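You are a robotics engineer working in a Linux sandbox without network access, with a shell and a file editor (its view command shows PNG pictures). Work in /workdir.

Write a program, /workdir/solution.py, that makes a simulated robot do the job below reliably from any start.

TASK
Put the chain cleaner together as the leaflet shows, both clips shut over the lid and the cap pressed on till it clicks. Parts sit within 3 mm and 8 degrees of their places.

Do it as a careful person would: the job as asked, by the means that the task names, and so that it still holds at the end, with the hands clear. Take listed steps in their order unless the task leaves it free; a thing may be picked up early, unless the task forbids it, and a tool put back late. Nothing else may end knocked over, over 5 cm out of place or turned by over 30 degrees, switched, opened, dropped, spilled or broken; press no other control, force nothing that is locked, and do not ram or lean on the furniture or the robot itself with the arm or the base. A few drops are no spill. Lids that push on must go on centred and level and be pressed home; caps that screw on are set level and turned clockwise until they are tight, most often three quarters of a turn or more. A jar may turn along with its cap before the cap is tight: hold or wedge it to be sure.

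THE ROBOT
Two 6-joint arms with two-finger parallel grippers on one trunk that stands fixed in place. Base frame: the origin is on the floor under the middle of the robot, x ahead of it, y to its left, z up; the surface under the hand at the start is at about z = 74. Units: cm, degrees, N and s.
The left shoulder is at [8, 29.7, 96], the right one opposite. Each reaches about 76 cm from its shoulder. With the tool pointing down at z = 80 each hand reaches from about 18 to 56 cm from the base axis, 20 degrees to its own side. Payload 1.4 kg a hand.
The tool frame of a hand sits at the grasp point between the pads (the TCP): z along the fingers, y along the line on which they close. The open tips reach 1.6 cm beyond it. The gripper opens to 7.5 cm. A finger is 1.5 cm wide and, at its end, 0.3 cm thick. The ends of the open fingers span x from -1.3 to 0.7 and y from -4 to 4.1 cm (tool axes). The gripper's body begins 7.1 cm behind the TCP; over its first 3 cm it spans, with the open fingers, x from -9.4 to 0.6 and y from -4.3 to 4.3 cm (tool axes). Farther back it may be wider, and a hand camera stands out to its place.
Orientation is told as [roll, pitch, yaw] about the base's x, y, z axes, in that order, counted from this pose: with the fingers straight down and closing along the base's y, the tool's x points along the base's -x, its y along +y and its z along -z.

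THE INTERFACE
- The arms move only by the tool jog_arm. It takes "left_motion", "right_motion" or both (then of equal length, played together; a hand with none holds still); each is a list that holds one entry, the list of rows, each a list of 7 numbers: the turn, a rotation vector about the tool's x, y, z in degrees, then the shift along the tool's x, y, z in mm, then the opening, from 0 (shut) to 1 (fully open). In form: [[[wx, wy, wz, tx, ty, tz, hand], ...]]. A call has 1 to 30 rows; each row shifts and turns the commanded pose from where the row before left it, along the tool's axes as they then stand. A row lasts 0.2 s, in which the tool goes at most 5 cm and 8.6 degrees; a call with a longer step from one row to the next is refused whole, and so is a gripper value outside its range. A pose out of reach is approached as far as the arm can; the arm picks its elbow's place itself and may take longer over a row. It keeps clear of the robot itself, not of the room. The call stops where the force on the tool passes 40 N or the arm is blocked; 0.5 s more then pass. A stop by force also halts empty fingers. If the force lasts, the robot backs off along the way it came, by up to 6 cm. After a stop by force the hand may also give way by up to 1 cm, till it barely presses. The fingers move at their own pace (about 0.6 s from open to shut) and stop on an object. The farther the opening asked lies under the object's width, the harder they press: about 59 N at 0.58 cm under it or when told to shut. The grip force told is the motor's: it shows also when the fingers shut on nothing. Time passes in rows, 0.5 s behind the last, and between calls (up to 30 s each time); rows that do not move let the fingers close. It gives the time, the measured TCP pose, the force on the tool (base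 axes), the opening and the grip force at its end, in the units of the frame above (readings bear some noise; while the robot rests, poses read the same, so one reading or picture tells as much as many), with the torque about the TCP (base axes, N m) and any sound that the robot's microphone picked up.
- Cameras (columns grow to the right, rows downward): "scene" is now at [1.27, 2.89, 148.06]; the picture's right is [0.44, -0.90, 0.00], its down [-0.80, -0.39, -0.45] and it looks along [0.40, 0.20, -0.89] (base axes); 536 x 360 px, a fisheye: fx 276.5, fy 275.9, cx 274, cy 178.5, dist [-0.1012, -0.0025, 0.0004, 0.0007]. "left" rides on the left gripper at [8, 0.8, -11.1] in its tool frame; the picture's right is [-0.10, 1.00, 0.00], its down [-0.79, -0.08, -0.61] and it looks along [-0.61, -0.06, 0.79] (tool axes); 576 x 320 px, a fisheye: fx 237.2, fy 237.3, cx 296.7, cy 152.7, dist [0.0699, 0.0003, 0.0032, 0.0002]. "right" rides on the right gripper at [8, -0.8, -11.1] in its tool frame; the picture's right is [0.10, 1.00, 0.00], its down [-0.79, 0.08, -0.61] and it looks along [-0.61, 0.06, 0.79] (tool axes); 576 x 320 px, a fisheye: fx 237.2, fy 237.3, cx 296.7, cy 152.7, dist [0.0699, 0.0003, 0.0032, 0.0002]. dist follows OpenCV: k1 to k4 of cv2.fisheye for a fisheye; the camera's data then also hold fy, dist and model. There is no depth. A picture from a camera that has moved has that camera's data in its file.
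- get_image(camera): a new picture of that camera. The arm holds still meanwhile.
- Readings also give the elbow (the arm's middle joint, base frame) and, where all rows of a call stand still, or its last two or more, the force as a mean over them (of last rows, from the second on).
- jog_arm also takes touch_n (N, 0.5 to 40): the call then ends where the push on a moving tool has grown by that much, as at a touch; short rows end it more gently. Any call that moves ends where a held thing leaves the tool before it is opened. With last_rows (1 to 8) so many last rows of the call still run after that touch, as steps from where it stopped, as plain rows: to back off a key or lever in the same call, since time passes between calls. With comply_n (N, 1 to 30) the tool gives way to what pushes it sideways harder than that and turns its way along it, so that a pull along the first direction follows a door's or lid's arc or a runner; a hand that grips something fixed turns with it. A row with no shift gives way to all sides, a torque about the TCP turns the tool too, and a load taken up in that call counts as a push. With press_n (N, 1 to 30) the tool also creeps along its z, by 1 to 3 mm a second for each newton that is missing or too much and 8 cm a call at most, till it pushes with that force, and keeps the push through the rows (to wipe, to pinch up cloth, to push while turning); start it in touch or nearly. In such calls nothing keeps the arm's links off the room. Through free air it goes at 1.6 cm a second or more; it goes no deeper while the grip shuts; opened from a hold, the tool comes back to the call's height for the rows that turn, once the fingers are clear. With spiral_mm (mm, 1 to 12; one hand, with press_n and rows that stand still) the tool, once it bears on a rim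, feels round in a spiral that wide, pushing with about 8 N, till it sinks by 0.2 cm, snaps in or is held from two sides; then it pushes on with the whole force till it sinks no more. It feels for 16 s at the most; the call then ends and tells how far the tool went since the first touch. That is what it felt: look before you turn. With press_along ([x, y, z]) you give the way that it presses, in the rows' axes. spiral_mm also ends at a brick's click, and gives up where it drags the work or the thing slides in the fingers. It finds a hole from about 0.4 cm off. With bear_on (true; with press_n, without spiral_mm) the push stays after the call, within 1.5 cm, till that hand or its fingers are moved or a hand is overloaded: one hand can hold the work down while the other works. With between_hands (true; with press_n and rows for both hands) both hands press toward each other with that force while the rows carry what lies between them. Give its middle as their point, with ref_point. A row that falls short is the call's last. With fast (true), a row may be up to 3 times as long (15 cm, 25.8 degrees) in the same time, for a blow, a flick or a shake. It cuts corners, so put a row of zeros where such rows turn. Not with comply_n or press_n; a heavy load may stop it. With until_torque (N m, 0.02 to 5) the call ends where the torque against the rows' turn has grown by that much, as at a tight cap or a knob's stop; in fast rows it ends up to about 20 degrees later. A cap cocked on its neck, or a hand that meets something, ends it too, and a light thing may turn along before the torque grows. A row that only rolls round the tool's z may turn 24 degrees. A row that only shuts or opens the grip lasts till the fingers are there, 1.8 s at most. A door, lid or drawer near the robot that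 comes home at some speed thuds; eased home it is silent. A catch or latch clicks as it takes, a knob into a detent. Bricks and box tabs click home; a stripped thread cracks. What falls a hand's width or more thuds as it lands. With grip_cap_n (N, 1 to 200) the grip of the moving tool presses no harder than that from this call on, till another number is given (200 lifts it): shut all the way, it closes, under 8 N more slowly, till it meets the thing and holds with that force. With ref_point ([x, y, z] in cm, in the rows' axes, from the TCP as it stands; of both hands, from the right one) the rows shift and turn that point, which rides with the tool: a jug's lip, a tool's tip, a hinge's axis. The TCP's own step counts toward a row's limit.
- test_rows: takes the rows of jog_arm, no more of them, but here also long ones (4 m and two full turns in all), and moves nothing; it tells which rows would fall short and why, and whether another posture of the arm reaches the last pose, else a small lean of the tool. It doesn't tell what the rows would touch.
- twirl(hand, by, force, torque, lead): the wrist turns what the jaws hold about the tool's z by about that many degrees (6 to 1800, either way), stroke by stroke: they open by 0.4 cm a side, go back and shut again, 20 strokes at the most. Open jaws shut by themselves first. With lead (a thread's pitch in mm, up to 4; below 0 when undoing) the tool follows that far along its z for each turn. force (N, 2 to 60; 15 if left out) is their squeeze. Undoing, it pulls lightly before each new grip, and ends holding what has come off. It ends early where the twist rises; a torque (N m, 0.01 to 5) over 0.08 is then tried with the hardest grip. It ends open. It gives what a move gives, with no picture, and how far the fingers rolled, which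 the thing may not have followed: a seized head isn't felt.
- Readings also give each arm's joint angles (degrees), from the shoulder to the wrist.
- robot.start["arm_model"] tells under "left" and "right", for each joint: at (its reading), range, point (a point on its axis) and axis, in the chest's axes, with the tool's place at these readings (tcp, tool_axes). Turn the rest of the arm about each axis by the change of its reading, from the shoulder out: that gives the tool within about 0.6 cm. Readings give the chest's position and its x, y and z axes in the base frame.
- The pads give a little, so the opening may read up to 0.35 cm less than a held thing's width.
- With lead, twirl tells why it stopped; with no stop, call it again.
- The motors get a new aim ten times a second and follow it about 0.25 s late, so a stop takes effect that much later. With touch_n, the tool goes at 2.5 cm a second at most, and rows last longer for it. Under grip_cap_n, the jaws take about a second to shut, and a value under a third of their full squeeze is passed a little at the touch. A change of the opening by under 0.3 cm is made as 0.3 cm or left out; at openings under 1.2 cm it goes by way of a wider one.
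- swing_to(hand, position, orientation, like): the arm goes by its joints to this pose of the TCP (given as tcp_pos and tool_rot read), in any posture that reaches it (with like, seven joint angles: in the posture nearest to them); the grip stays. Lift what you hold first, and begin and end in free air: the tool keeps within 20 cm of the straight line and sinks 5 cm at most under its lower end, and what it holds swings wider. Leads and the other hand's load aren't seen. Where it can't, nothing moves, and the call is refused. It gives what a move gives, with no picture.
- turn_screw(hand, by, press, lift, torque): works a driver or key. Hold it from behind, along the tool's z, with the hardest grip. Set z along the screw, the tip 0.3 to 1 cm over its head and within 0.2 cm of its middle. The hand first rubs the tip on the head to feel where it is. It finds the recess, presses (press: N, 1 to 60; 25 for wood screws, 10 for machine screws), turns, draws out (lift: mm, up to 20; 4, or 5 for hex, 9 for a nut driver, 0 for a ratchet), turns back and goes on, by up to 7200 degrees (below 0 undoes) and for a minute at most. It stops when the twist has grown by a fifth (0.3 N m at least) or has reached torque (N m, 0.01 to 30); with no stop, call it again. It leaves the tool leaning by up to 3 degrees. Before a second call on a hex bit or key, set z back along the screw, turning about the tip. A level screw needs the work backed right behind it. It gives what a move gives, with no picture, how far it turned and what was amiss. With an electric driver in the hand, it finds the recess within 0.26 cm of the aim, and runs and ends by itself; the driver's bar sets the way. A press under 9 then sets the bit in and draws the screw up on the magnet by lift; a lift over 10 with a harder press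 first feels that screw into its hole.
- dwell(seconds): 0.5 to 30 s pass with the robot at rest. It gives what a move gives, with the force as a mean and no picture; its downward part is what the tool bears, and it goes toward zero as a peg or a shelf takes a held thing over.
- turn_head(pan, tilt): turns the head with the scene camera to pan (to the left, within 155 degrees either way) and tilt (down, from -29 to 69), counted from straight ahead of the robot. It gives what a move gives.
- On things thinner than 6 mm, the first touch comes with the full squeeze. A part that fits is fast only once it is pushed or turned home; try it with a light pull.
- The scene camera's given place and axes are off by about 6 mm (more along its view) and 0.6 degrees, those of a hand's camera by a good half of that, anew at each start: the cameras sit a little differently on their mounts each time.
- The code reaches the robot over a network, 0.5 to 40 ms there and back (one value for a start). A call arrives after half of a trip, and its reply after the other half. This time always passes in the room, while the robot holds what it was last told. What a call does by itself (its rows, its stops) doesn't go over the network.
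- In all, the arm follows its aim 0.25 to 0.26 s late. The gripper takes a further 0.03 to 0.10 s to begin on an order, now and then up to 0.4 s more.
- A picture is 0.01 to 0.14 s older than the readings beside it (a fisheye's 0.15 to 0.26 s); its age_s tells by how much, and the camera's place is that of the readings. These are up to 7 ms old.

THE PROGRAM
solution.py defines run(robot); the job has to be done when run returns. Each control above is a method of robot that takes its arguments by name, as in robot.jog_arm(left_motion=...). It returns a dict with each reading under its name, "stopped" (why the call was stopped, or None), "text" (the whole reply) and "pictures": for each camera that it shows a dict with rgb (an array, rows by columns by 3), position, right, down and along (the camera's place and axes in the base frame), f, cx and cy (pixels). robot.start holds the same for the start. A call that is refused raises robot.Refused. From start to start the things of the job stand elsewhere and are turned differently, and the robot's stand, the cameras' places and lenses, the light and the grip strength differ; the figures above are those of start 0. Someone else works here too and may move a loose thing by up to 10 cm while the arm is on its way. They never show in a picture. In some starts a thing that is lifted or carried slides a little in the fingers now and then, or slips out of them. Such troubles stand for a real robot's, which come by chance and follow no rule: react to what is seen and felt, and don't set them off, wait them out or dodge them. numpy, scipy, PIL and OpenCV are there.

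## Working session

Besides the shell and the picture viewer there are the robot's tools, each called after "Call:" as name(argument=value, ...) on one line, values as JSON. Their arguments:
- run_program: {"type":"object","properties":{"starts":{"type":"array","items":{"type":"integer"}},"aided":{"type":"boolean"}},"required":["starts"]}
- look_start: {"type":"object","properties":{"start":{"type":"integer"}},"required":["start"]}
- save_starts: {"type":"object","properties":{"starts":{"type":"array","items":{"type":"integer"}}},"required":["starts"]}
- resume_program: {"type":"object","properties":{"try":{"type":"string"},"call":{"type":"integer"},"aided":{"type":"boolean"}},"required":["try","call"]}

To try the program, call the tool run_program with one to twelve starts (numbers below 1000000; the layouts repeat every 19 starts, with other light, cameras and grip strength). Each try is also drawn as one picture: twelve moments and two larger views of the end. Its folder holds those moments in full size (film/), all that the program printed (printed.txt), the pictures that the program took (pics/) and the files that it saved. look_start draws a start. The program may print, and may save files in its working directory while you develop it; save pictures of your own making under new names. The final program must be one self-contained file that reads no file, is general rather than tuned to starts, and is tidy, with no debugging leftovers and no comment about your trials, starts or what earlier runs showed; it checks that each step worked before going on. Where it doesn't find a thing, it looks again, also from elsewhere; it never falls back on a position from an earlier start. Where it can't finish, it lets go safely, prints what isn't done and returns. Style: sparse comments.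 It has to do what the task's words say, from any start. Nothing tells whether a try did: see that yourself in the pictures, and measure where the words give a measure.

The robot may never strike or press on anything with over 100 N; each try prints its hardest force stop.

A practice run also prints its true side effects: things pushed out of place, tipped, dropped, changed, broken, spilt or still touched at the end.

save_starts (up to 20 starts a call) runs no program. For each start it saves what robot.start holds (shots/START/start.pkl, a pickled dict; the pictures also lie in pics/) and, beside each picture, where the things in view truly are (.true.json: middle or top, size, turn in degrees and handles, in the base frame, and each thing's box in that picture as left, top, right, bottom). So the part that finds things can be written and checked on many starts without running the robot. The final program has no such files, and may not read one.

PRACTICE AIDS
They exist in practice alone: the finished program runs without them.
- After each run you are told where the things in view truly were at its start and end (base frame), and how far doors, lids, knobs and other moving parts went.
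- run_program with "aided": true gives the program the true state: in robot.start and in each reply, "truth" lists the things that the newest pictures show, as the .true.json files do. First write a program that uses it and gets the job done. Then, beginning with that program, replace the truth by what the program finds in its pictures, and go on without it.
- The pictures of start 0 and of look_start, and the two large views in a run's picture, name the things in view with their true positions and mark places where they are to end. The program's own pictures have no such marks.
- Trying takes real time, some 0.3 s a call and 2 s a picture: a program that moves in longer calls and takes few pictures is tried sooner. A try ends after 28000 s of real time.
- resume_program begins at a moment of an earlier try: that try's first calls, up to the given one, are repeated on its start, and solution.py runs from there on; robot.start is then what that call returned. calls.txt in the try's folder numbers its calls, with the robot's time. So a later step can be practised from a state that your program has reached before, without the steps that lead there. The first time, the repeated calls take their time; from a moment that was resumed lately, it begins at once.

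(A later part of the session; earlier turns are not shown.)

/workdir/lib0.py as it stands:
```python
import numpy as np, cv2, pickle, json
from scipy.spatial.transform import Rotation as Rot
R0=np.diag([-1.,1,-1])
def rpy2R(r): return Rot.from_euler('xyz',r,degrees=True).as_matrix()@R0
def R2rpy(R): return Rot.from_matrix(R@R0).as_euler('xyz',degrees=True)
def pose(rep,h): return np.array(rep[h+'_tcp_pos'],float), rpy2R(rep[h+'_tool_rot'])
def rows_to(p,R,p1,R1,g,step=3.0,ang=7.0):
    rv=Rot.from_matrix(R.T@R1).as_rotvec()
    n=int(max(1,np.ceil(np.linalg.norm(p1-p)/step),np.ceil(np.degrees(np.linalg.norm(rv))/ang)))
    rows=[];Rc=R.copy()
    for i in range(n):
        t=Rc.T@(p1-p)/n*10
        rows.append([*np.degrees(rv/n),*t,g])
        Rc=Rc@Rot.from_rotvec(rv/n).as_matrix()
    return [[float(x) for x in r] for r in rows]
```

Call:
run_program(starts=[0], aided=true)

```text
start 0: the program ran to its end; ended at 6 s after 12 calls; force stops 0; side effects: none; picture: runs/003_start0/film.png
truly, at the start (base frame, cm): blue cleaner tub middle [35.6, 14.5, 76.4], turned 1.0 degrees; round magnet middle [36.9, -6.6, 75.1], turned 162.0 degrees; yellow sponge middle [43.8, 22.3, 76.7], turned 58.0 degrees; brush wheel middle [55.5, 6.9, 75.6], turned 132.0 degrees; paddle wheel middle [41.3, 5.8, 75.6], turned -117.0 degrees; brush wheel middle [50.1, 13.8, 75.6], turned -174.0 degrees; clear cleaner lid middle [47.4, -9.5, 75.8], turned -118.0 degrees; black handle middle [34.4, 28.0, 75.1], turned 6.0 degrees; orange filler cap middle [35.3, 8.2, 74.6], turned -102.0 degrees; back orange clip middle [36.4, 19.6, 77.6], turned to 80.0 degrees (shut 0.0, open 80.0); front orange clip middle [36.5, 11.6, 77.6], turned to 80.0 degrees (shut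 0.0, open 80.0); twenty-one tooth sprocket middle [23.9, -24.6, 77.7], turned -107.0 degrees; sixteen tooth sprocket middle [35.1, -24.4, 77.7], turned -119.0 degrees; thirteen tooth sprocket middle [44.5, -25.2, 77.7], turned -112.0 degrees; scrap tray middle [47.2, 40.8, 75.1], turned -90.0 degrees; fifteen tooth sprocket middle [34.1, -34.4, 77.7], turned -83.0 degrees
truly, at the end (base frame, cm): blue cleaner tub middle [35.6, 14.5, 76.4], turned 1.0 degrees; round magnet middle [36.9, -6.6, 75.1], turned 162.0 degrees; yellow sponge middle [43.8, 22.3, 76.7], turned 58.0 degrees; brush wheel middle [55.5, 6.9, 75.6], turned 132.0 degrees; paddle wheel middle [41.3, 5.8, 75.6], turned -117.0 degrees; brush wheel middle [50.1, 13.8, 75.6], turned -174.0 degrees; clear cleaner lid middle [47.4, -9.5, 75.8], turned -118.0 degrees; black handle middle [34.4, 28.0, 75.1], turned 6.0 degrees; orange filler cap middle [35.3, 8.2, 74.6], turned -102.0 degrees; front orange clip middle [36.5, 11.6, 77.6], turned to 80.0 degrees (shut 0.0, open 80.0); leaflet middle [75.0, 9.1, 87.3], turned -95.0 degrees; back orange clip middle [36.4, 19.6, 77.6], turned to 80.0 degrees (shut 0.0, open 80.0); twenty-one tooth sprocket middle [23.9, -24.6, 77.7], turned -107.0 degrees; sixteen tooth sprocket middle [35.1, -24.4, 77.7], turned -119.0 degrees; thirteen tooth sprocket middle [44.5, -25.2, 77.7], turned -112.0 degrees; scrap tray middle [47.2, 40.8, 75.1], turned -90.0 degrees
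truly, parts that move: back orange clip turns from 0 (shut) to 80 (open) degrees: 80 at the start, 80 to 80 on the way, 80 at the end; front orange clip turns from 0 (shut) to 80 (open) degrees: 80 at the start, 80 to 80 on the way, 80 at the end
-2.99, 96.72]
right_tool_rot: [1.6, 0.2, 0.8]
right_ft_force: [0.2, -0.2, 0.4]
right_torque: [0.0, -0.02, 0.02]
right_gripper_width: 7.5
right_grasp_force: 0.1
right_joint angles: [46.4, 20.8, 0.0, 82.9, 75.3, 88.7, 45.6]
right_elbow: [13.8, -21.81, 120.7]
left joints allow a turn about the tool's z of: [130.0, -100.0]
chest position: [-0.0, 0.02, 96.0]
chest axes: [[1.0, 0.0, 0.0], [0.0, 1.0, 0.0], [0.0, 0.0, 1.0]]
head pan, tilt: [26.2, 63.3] []
taken
left hand would fall short: row 3 (row 3: the arm would meet the other arm; short by 2.4 cm and 1.0 degrees; no clear posture reaches the last pose from here; it does with the tool turned by [-7.0, 0.0, -13.0] degrees about the base axes)
[50, 6, 103] [0, -60, 0] time: 4.9
left_tcp_pos: [51.04, 8.1, 104.31]
left_tool_rot: [-1.5, -63.4, 1.4]
left_ft_force: [-7.5, 5.3, -4.0]
left_torque: [-0.06, -0.14, -0.13]
left_gripper_width: 7.5
left_grasp_force: 0.0
left_joint angles: [34.1, 11.7, 0.0, 97.4, 12.0, 119.9, 17.5]
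left_elbow: [12.09, 25.91, 121.91]
left hand out of reach, approached as far as the arm can: row 3 (row 3: the arm would meet the other arm; short by 2.4 cm and 1.0 degrees)
right_tcp_pos: [26.85, -2.99, 96.72]
right_tool_rot: [1.6, 0.2, 0.8]
right_ft_force: [-0.5, -0.4, 0.5]
right_torque: [-0.01, -0.01, 0.0]
right_gripper_width: 7.5
right_grasp_force: 0.0
right_joint angles: [46.4, 20.8, 0.0, 82.9, 75.3, 88.7, 45.6]
right_elbow: [13.8, -21.81, 120.7]
left joints allow a turn about the tool's z of: [0.0, -100.0]
chest position: [-0.0, 0.02, 96.0]
chest axes: [[1.0, 0.0, 0.0], [0.0, 1.0, 0.0], [0.0, 0.0, 1.0]]
head pan, tilt: [26.2, 63.3] []
taken
every row is in reach
[54, 14, 98] [0, -60, 0] time: 6.2
left_tcp_pos: [53.54, 14.34, 98.96]
left_tool_rot: [0.6, -59.5, 2.4]
left_ft_force: [-0.3, -1.4, 4.4]
left_torque: [0.1, 0.12, 0.11]
left_gripper_width: 7.5
left_grasp_force: 0.0
left_joint angles: [24.8, 14.2, 0.0, 104.1, 5.4, 113.8, 14.7]
left_elbow: [13.7, 26.5, 121.59]
right_tcp_pos: [26.85, -2.99, 96.72]
right_tool_rot: [1.6, 0.2, 0.8]
right_ft_force: [-0.4, 0.5, 0.2]
right_torque: [0.01, -0.01, 0.01]
right_gripper_width: 7.5
right_grasp_force: 0.1
right_joint angles: [46.4, 20.8, 0.0, 82.9, 75.3, 88.7, 45.6]
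right_elbow: [13.8, -21.81, 120.7]
left joints allow a turn about the tool's z of: [130.0, -100.0]
chest position: [-0.0, 0.02, 96.0]
chest axes: [[1.0, 0.0, 0.0], [0.0, 1.0, 0.0], [0.0, 0.0, 1.0]]
head pan, tilt: [26.2, 63.3] []
dict_keys(['stopped', 'text', 'taken', 'truth', 'pictures'])
```

```bash
cd /workdir; ls -R runs/003_start0; cat runs/003_start0/calls.txt; head -c 3000 runs/003_start0/printed.txt | tail -c 100; grep -A8 "^\[50" runs/003_start0/printed.txt | head -40
```

```text
runs/003_start0:
calls.txt
film
film.png
pics
printed.txt
solution.py

runs/003_start0/film:
00_0s.png
01_0s.png
02_0s.png
03_6s.png
04_6s.png
05_6s.png
06_6s.png
07_6s.png
08_6s.png
09_6s.png
10_6s.png
11_6s.png

runs/003_start0/pics:
000_left.json
000_left.png
000_right.json
000_right.png
000_scene.json
000_scene.png
003_left.json
003_left.png
006_left.json
006_left.png
009_left.json
009_left.png
013_left.json
013_left.png
1 0.0 s test_rows
2 2.3 s jog_arm
3 2.4 s get_image
4 2.4 s test_rows
5 3.7 s jog_arm
6 3.7 s get_image
7 3.8 s test_rows
8 4.9 s jog_arm
9 4.9 s get_image
10 4.9 s test_rows
11 6.2 s jog_arm
12 6.2 s get_image
, 0.0, 82.9, 75.3, 88.7, 45.6]
right_elbow: [13.8, -21.81, 120.7]
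left joints allow a turn about the[50, 24, 103] [0, -60, 0] time: 2.3
left_tcp_pos: [49.27, 24.09, 102.17]
left_tool_rot: [-1.7, -56.4, 1.4]
left_ft_force: [5.8, -0.3, 3.8]
left_torque: [-0.09, 0.19, -0.04]
left_gripper_width: 7.5
left_grasp_force: 0.1
left_joint angles: [10.1, -1.7, 0.0, 112.8, 12.8, 97.9, 6.4]
left_elbow: [7.2, 29.8, 122.4]
--
[50, 14, 103] [0, -60, 0] time: 3.7
left_tcp_pos: [49.69, 14.08, 102.9]
left_tool_rot: [3.6, -61.4, -5.1]
left_ft_force: [-6.7, 4.5, -3.1]
left_torque: [0.12, 0.18, -0.13]
left_gripper_width: 7.5
left_grasp_force: 0.1
left_joint angles: [26.9, 3.7, 0.0, 108.7, 8.8, 112.5, 11.1]
left_elbow: [9.31, 28.28, 122.29]
--
[50, 6, 103] [0, -60, 0] time: 4.9
left_tcp_pos: [51.04, 8.1, 104.31]
left_tool_rot: [-1.5, -63.4, 1.4]
left_ft_force: [-7.5, 5.3, -4.0]
left_torque: [-0.06, -0.14, -0.13]
left_gripper_width: 7.5
left_grasp_force: 0.0
left_joint angles: [34.1, 11.7, 0.0, 97.4, 12.0, 119.9, 17.5]
left_elbow: [12.09, 25.91, 121.91]
```

View /workdir/runs/003_start0/film.png

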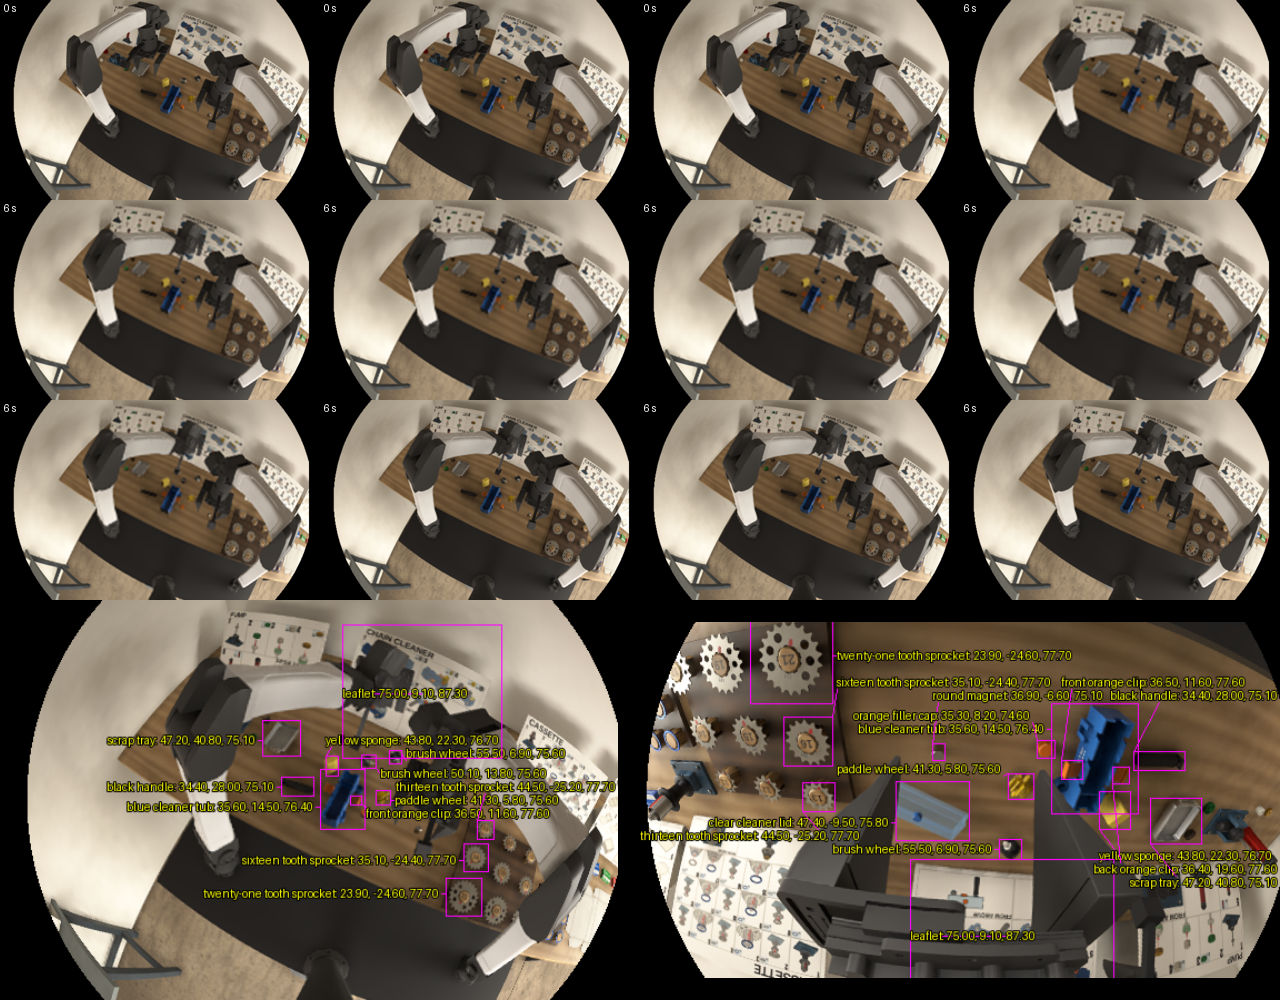

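```bash
cd /workdir; python3 -c "
import cv2,numpy as np
ims=[cv2.rotate(cv2.imread(f'runs/003_start0/pics/{i}_left.png'),cv2.ROTATE_180) for i in ['006','013']]
cv2.imwrite('tmp/a.png',cv2.resize(np.vstack(ims),None,fx=2,fy=2,interpolation=cv2.INTER_CUBIC))
"
```

```text
(no output)
```

View /workdir/tmp/a.png

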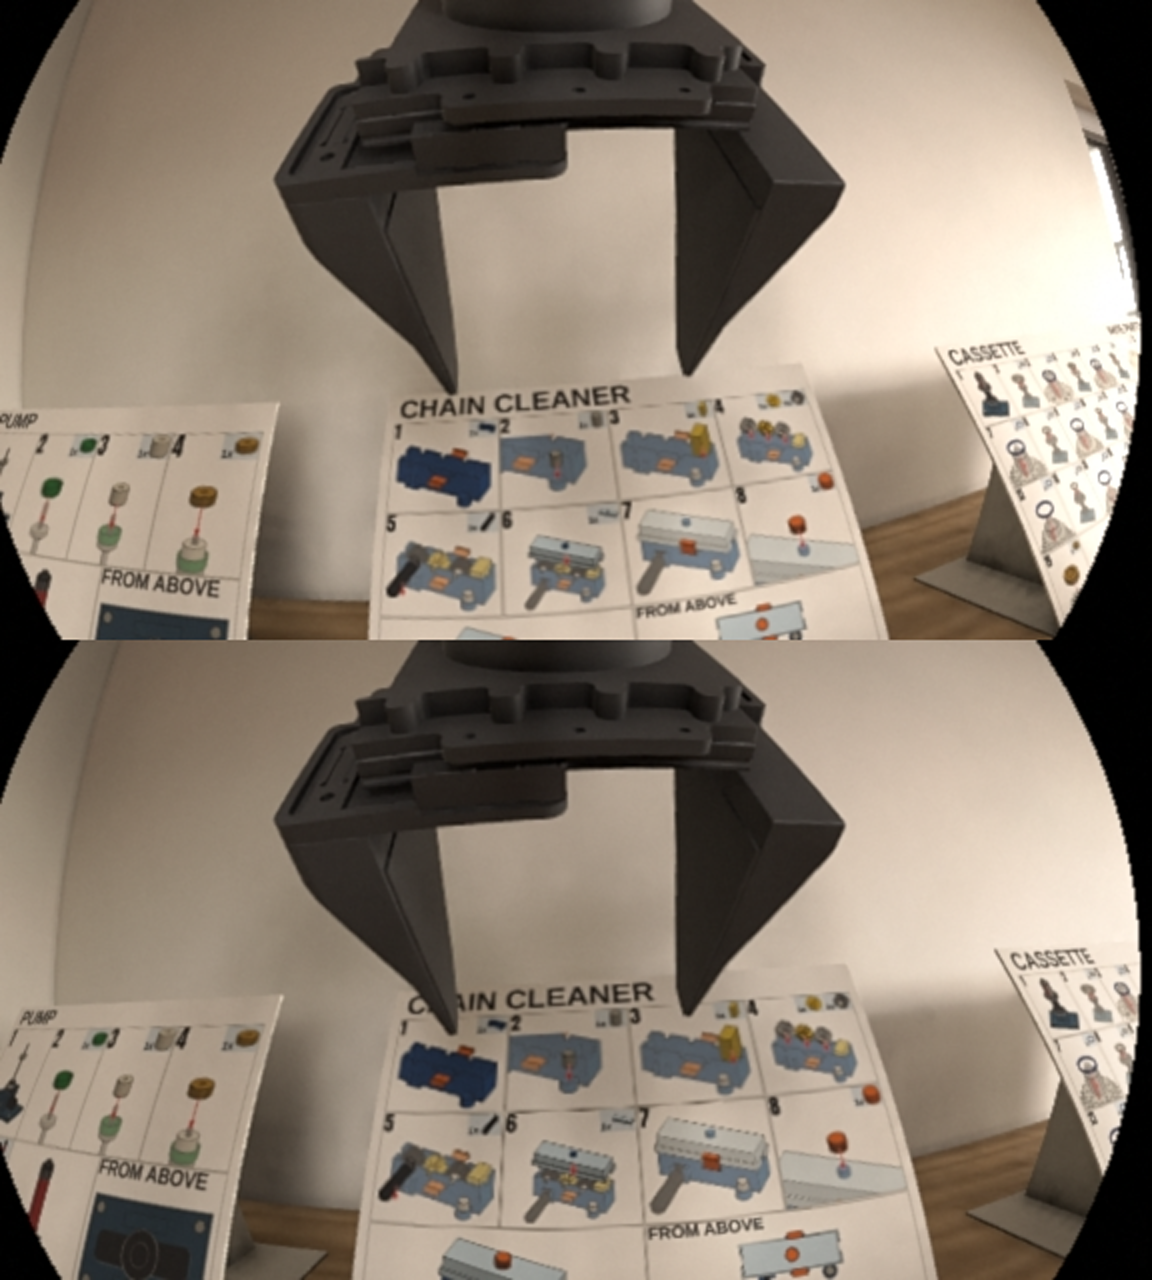

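```bash
cd /workdir; cat lib0.py > solution.py; cat >> solution.py <<'E'
def run(robot):
    rep=robot.start
    cmd={h:pose(rep,h) for h in ('left','right')}
    def go(h,p1,rpy,g=1):
        nonlocal rep
        p,R=cmd[h]
        p1=np.array(p1,float);R1=rpy2R(rpy)
        rows=rows_to(p,R,p1,R1,g)
        rep=robot.jog_arm(**{h+'_motion':[rows+[[0,0,0,0,0,0,g]]*2]})
        cmd[h]=(p1,R1)
        print(p1,rpy,rep[h+'_tcp_pos'],rep[h+'_tool_rot'],rep['stopped'],[l for l in rep['text'].split('\n') if 'reach' in l])
    go('right',[25,-35,100],[0,0,0])
    h='left'
    go(h,[50,24,100],[0,-40,0])
    for (x,z) in ((66,95),(63,88)):
      for y in (24,14,4,-4)[::1 if z>90 else -1]:
        go(h,[x-(24-y)*0.09+1,y,z],[0,-45,0])
        r=robot.get_image(camera=h)
    for y in (18,2):
        go(h,[58,y,84],[0,-30,0])
        r=robot.get_image(camera=h)
    go(h,[45,14,95],[0,0,0])
    for p,yaw in (([33,14.5,84],0),([38,14.5,84],0),([43,14.5,84],0),([35.6,14.5,84],80),([35.6,14.5,84],-80),([35.6,19.5,84],80),([35.6,9.5,84],-80)):
        go(h,p,[0,0,yaw]); r=robot.get_image(camera=h)
E
```

```text
(no output)
```

Call:
run_program(starts=[0], aided=true)

```text
start 0: the program ran to its end; ended at 49 s after 37 calls; force stops 0; side effects: none; picture: runs/004_start0/film.png
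truly, at the start (base frame, cm): blue cleaner tub middle [35.6, 14.5, 76.4], turned 1.0 degrees; round magnet middle [36.9, -6.6, 75.1], turned 162.0 degrees; yellow sponge middle [43.8, 22.3, 76.7], turned 58.0 degrees; brush wheel middle [55.5, 6.9, 75.6], turned 132.0 degrees; paddle wheel middle [41.3, 5.8, 75.6], turned -117.0 degrees; brush wheel middle [50.1, 13.8, 75.6], turned -174.0 degrees; clear cleaner lid middle [47.4, -9.5, 75.8], turned -118.0 degrees; black handle middle [34.4, 28.0, 75.1], turned 6.0 degrees; orange filler cap middle [35.3, 8.2, 74.6], turned -102.0 degrees; back orange clip middle [36.4, 19.6, 77.6], turned to 80.0 degrees (shut 0.0, open 80.0); front orange clip middle [36.5, 11.6, 77.6], turned to 80.0 degrees (shut 0.0, open 80.0); twenty-one tooth sprocket middle [23.9, -24.6, 77.7], turned -107.0 degrees; sixteen tooth sprocket middle [35.1, -24.4, 77.7], turned -119.0 degrees; thirteen tooth sprocket middle [44.5, -25.2, 77.7], turned -112.0 degrees; scrap tray middle [47.2, 40.8, 75.1], turned -90.0 degrees; fifteen tooth sprocket middle [34.1, -34.4, 77.7], turned -83.0 degrees
truly, at the end (base frame, cm): blue cleaner tub middle [35.6, 14.5, 76.4], turned 1.0 degrees; round magnet middle [36.9, -6.6, 75.1], turned 162.0 degrees; yellow sponge middle [43.8, 22.3, 76.7], turned 58.0 degrees; brush wheel middle [55.5, 6.9, 75.6], turned 132.0 degrees; paddle wheel middle [41.3, 5.8, 75.6], turned -117.0 degrees; brush wheel middle [50.1, 13.8, 75.6], turned -174.0 degrees; clear cleaner lid middle [47.4, -9.5, 75.8], turned -118.0 degrees; black handle middle [34.4, 28.0, 75.1], turned 6.0 degrees; orange filler cap middle [35.3, 8.2, 74.6], turned -102.0 degrees; back orange clip middle [36.4, 19.6, 77.6], turned to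 80.0 degrees (shut 0.0, open 80.0); front orange clip middle [36.5, 11.6, 77.6], turned to 80.0 degrees (shut 0.0, open 80.0); nineteen tooth sprocket middle [23.5, -36.0, 77.7], turned -104.0 degrees; scrap tray middle [47.2, 40.8, 75.1], turned -90.0 degrees; fifteen tooth sprocket middle [34.1, -34.4, 77.7], turned -83.0 degrees; twenty-one tooth sprocket middle [23.9, -24.6, 77.7], turned -107.0 degrees; seventeen tooth sprocket middle [23.3, -46.2, 77.7], turned -68.0 degrees
truly, parts that move: back orange clip turns from 0 (shut) to 80 (open) degrees: 80 at the start, 80 to 80 on the way, 80 at the end; front orange clip turns from 0 (shut) to 80 (open) degrees: 80 at the start, 80 to 80 on the way, 80 at the end
[ 25. -35. 100.] [0, 0, 0] [25.18, -34.78, 99.39] [0.1, 0.1, -0.4] None []
[ 50.  24. 100.] [0, -40, 0] [49.59, 23.39, 101.06] [-2.0, -40.2, 0.8] None []
[67. 24. 95.] [0, -45, 0] [66.99, 23.35, 95.9] [-1.1, -46.4, 0.9] None []
[66.1 14.  95. ] [0, -45, 0] [66.21, 13.75, 96.43] [-1.0, -46.5, -0.4] None []
[65.2  4.  95. ] [0, -45, 0] [65.92, 9.05, 96.23] [-1.6, -46.7, -0.6] None ['left hand out of reach, approached as far as the arm can: row 2 (row 2: the arm is stretched; short by 0.7 cm and 0.0 degrees)']
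[64.48 -4.   95.  ] [0, -45, 0] [65.58, 9.07, 96.01] [-0.9, -46.0, -0.2] None ['left hand out of reach, approached as far as the arm can: row 1 (row 1: the arm is stretched; short by 2.0 cm and 0.0 degrees)']
[61.48 -4.   88.  ] [0, -45, 0] [62.08, 9.31, 85.83] [1.3, -41.9, -1.7] None []
[62.2  4.  88. ] [0, -45, 0] [62.8, 17.24, 86.03] [1.2, -42.7, 0.6] None []
[63.1 14.  88. ] [0, -45, 0] [63.56, 27.18, 85.97] [0.5, -42.4, 0.9] None []
[64. 24. 88.] [0, -45, 0] [64.9, 37.11, 88.27] [0.3, -46.1, 1.0] None []
[58. 18. 84.] [0, -30, 0] [60.09, 31.06, 84.57] [-0.6, -32.5, -0.7] None []
[58.  2. 84.] [0, -30, 0] [59.05, 14.78, 84.9] [-1.2, -31.5, -0.6] None []
[45. 14. 95.] [0, 0, 0] [45.74, 26.86, 93.28] [1.2, 1.5, 0.6] None []
[33.  14.5 84. ] [0, 0, 0] [33.34, 27.64, 83.43] [1.2, 2.0, 0.4] None []
[38.  14.5 84. ] [0, 0, 0] [38.86, 27.41, 84.18] [0.9, -1.7, 0.2] None []
[43.  14.5 84. ] [0, 0, 0] [43.98, 27.2, 84.54] [0.9, -1.8, 0.3] None []
[35.6 14.5 84. ] [0, 0, 80] [36.06, 27.39, 83.41] [2.3, -0.3, 78.4] None []
[35.6 14.5 84. ] [0, 0, -80] [36.23, 27.91, 83.38] [-1.4, 1.3, -78.5] None []
[35.6 19.5 84. ] [0, 0, 80] [36.16, 32.45, 83.27] [1.9, -0.1, 78.5] None []
[35.6  9.5 84. ] [0, 0, -80] [36.57, 22.9, 83.3] [-0.8, 1.0, -78.5] None []
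```

```bash
cd /workdir; ls runs/004_start0/pics/*left.png; cat > mont.py <<'E'
import cv2,sys,numpy as np
# usage: mont.py out scale cols rot files...
out,sc,cols,rot=sys.argv[1],float(sys.argv[2]),int(sys.argv[3]),int(sys.argv[4])
ims=[]
for f in sys.argv[5:]:
    im=cv2.imread(f)
    if rot: im=cv2.rotate(im,cv2.ROTATE_180)
    im=cv2.resize(im,None,fx=sc,fy=sc,interpolation=cv2.INTER_CUBIC)
    cv2.putText(im,f.split('/')[-1][:-4],(3,14),0,0.5,(0,255,0),1)
    ims.append(im)
H=max(i.shape[0] for i in ims);W=max(i.shape[1] for i in ims)
ims=[cv2.copyMakeBorder(i,0,H-i.shape[0],0,W-i.shape[1],0) for i in ims]
while len(ims)%cols: ims.append(ims[0]*0)
cv2.imwrite(out,np.vstack([np.hstack(ims[i:i+cols]) for i in range(0,len(ims),cols)]))
E
python3 mont.py tmp/a.png 0.9 3 1 $(ls runs/004_start0/pics/*left.png | tail -n +2)
```

```text
runs/004_start0/pics/000_left.png
runs/004_start0/pics/005_left.png
runs/004_start0/pics/007_left.png
runs/004_start0/pics/009_left.png
runs/004_start0/pics/012_left.png
runs/004_start0/pics/014_left.png
runs/004_start0/pics/016_left.png
runs/004_start0/pics/018_left.png
runs/004_start0/pics/021_left.png
runs/004_start0/pics/023_left.png
runs/004_start0/pics/025_left.png
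runs/004_start0/pics/029_left.png
runs/004_start0/pics/031_left.png
runs/004_start0/pics/033_left.png
runs/004_start0/pics/036_left.png
runs/004_start0/pics/039_left.png
runs/004_start0/pics/042_left.png
runs/004_start0/pics/045_left.png
```

View /workdir/tmp/a.png

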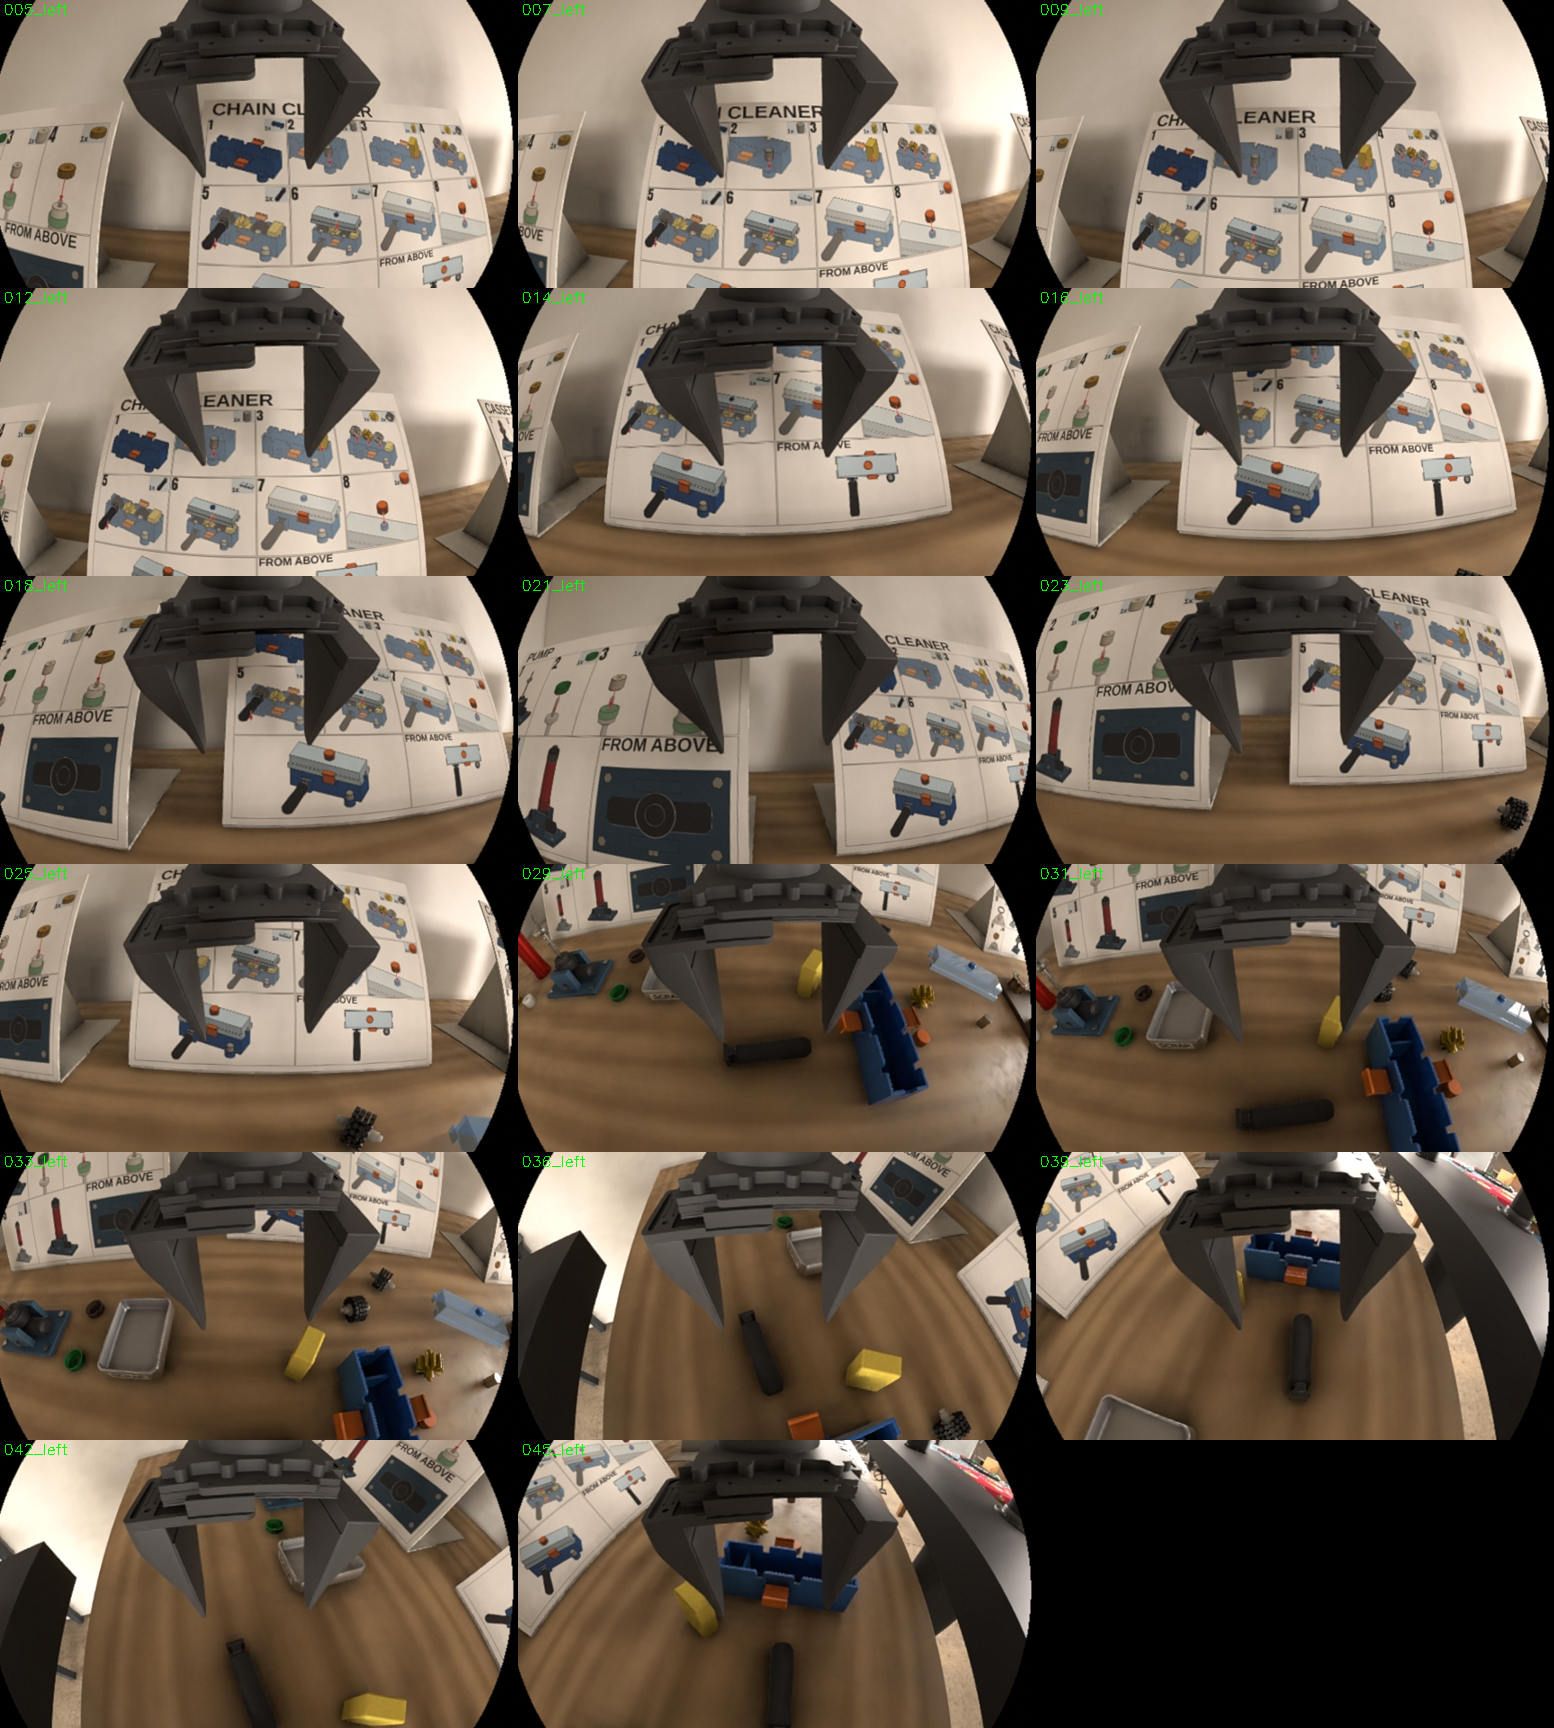

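```bash
cd /workdir; python3 -c "
import cv2,numpy as np
def L(i): return cv2.rotate(cv2.imread(f'runs/004_start0/pics/{i}_left.png'),cv2.ROTATE_180)
a=L('005')[125:300,215:545]; b=L('009')[125:300,110:470]; c=L('014')[160:280,100:460]
ims=[cv2.resize(x,(1500,int(1500*x.shape[0]/x.shape[1])),interpolation=cv2.INTER_LANCZOS4) for x in (a,b,c)]
cv2.imwrite('tmp/a.png',np.vstack(ims))
"
```

```text
(no output)
```

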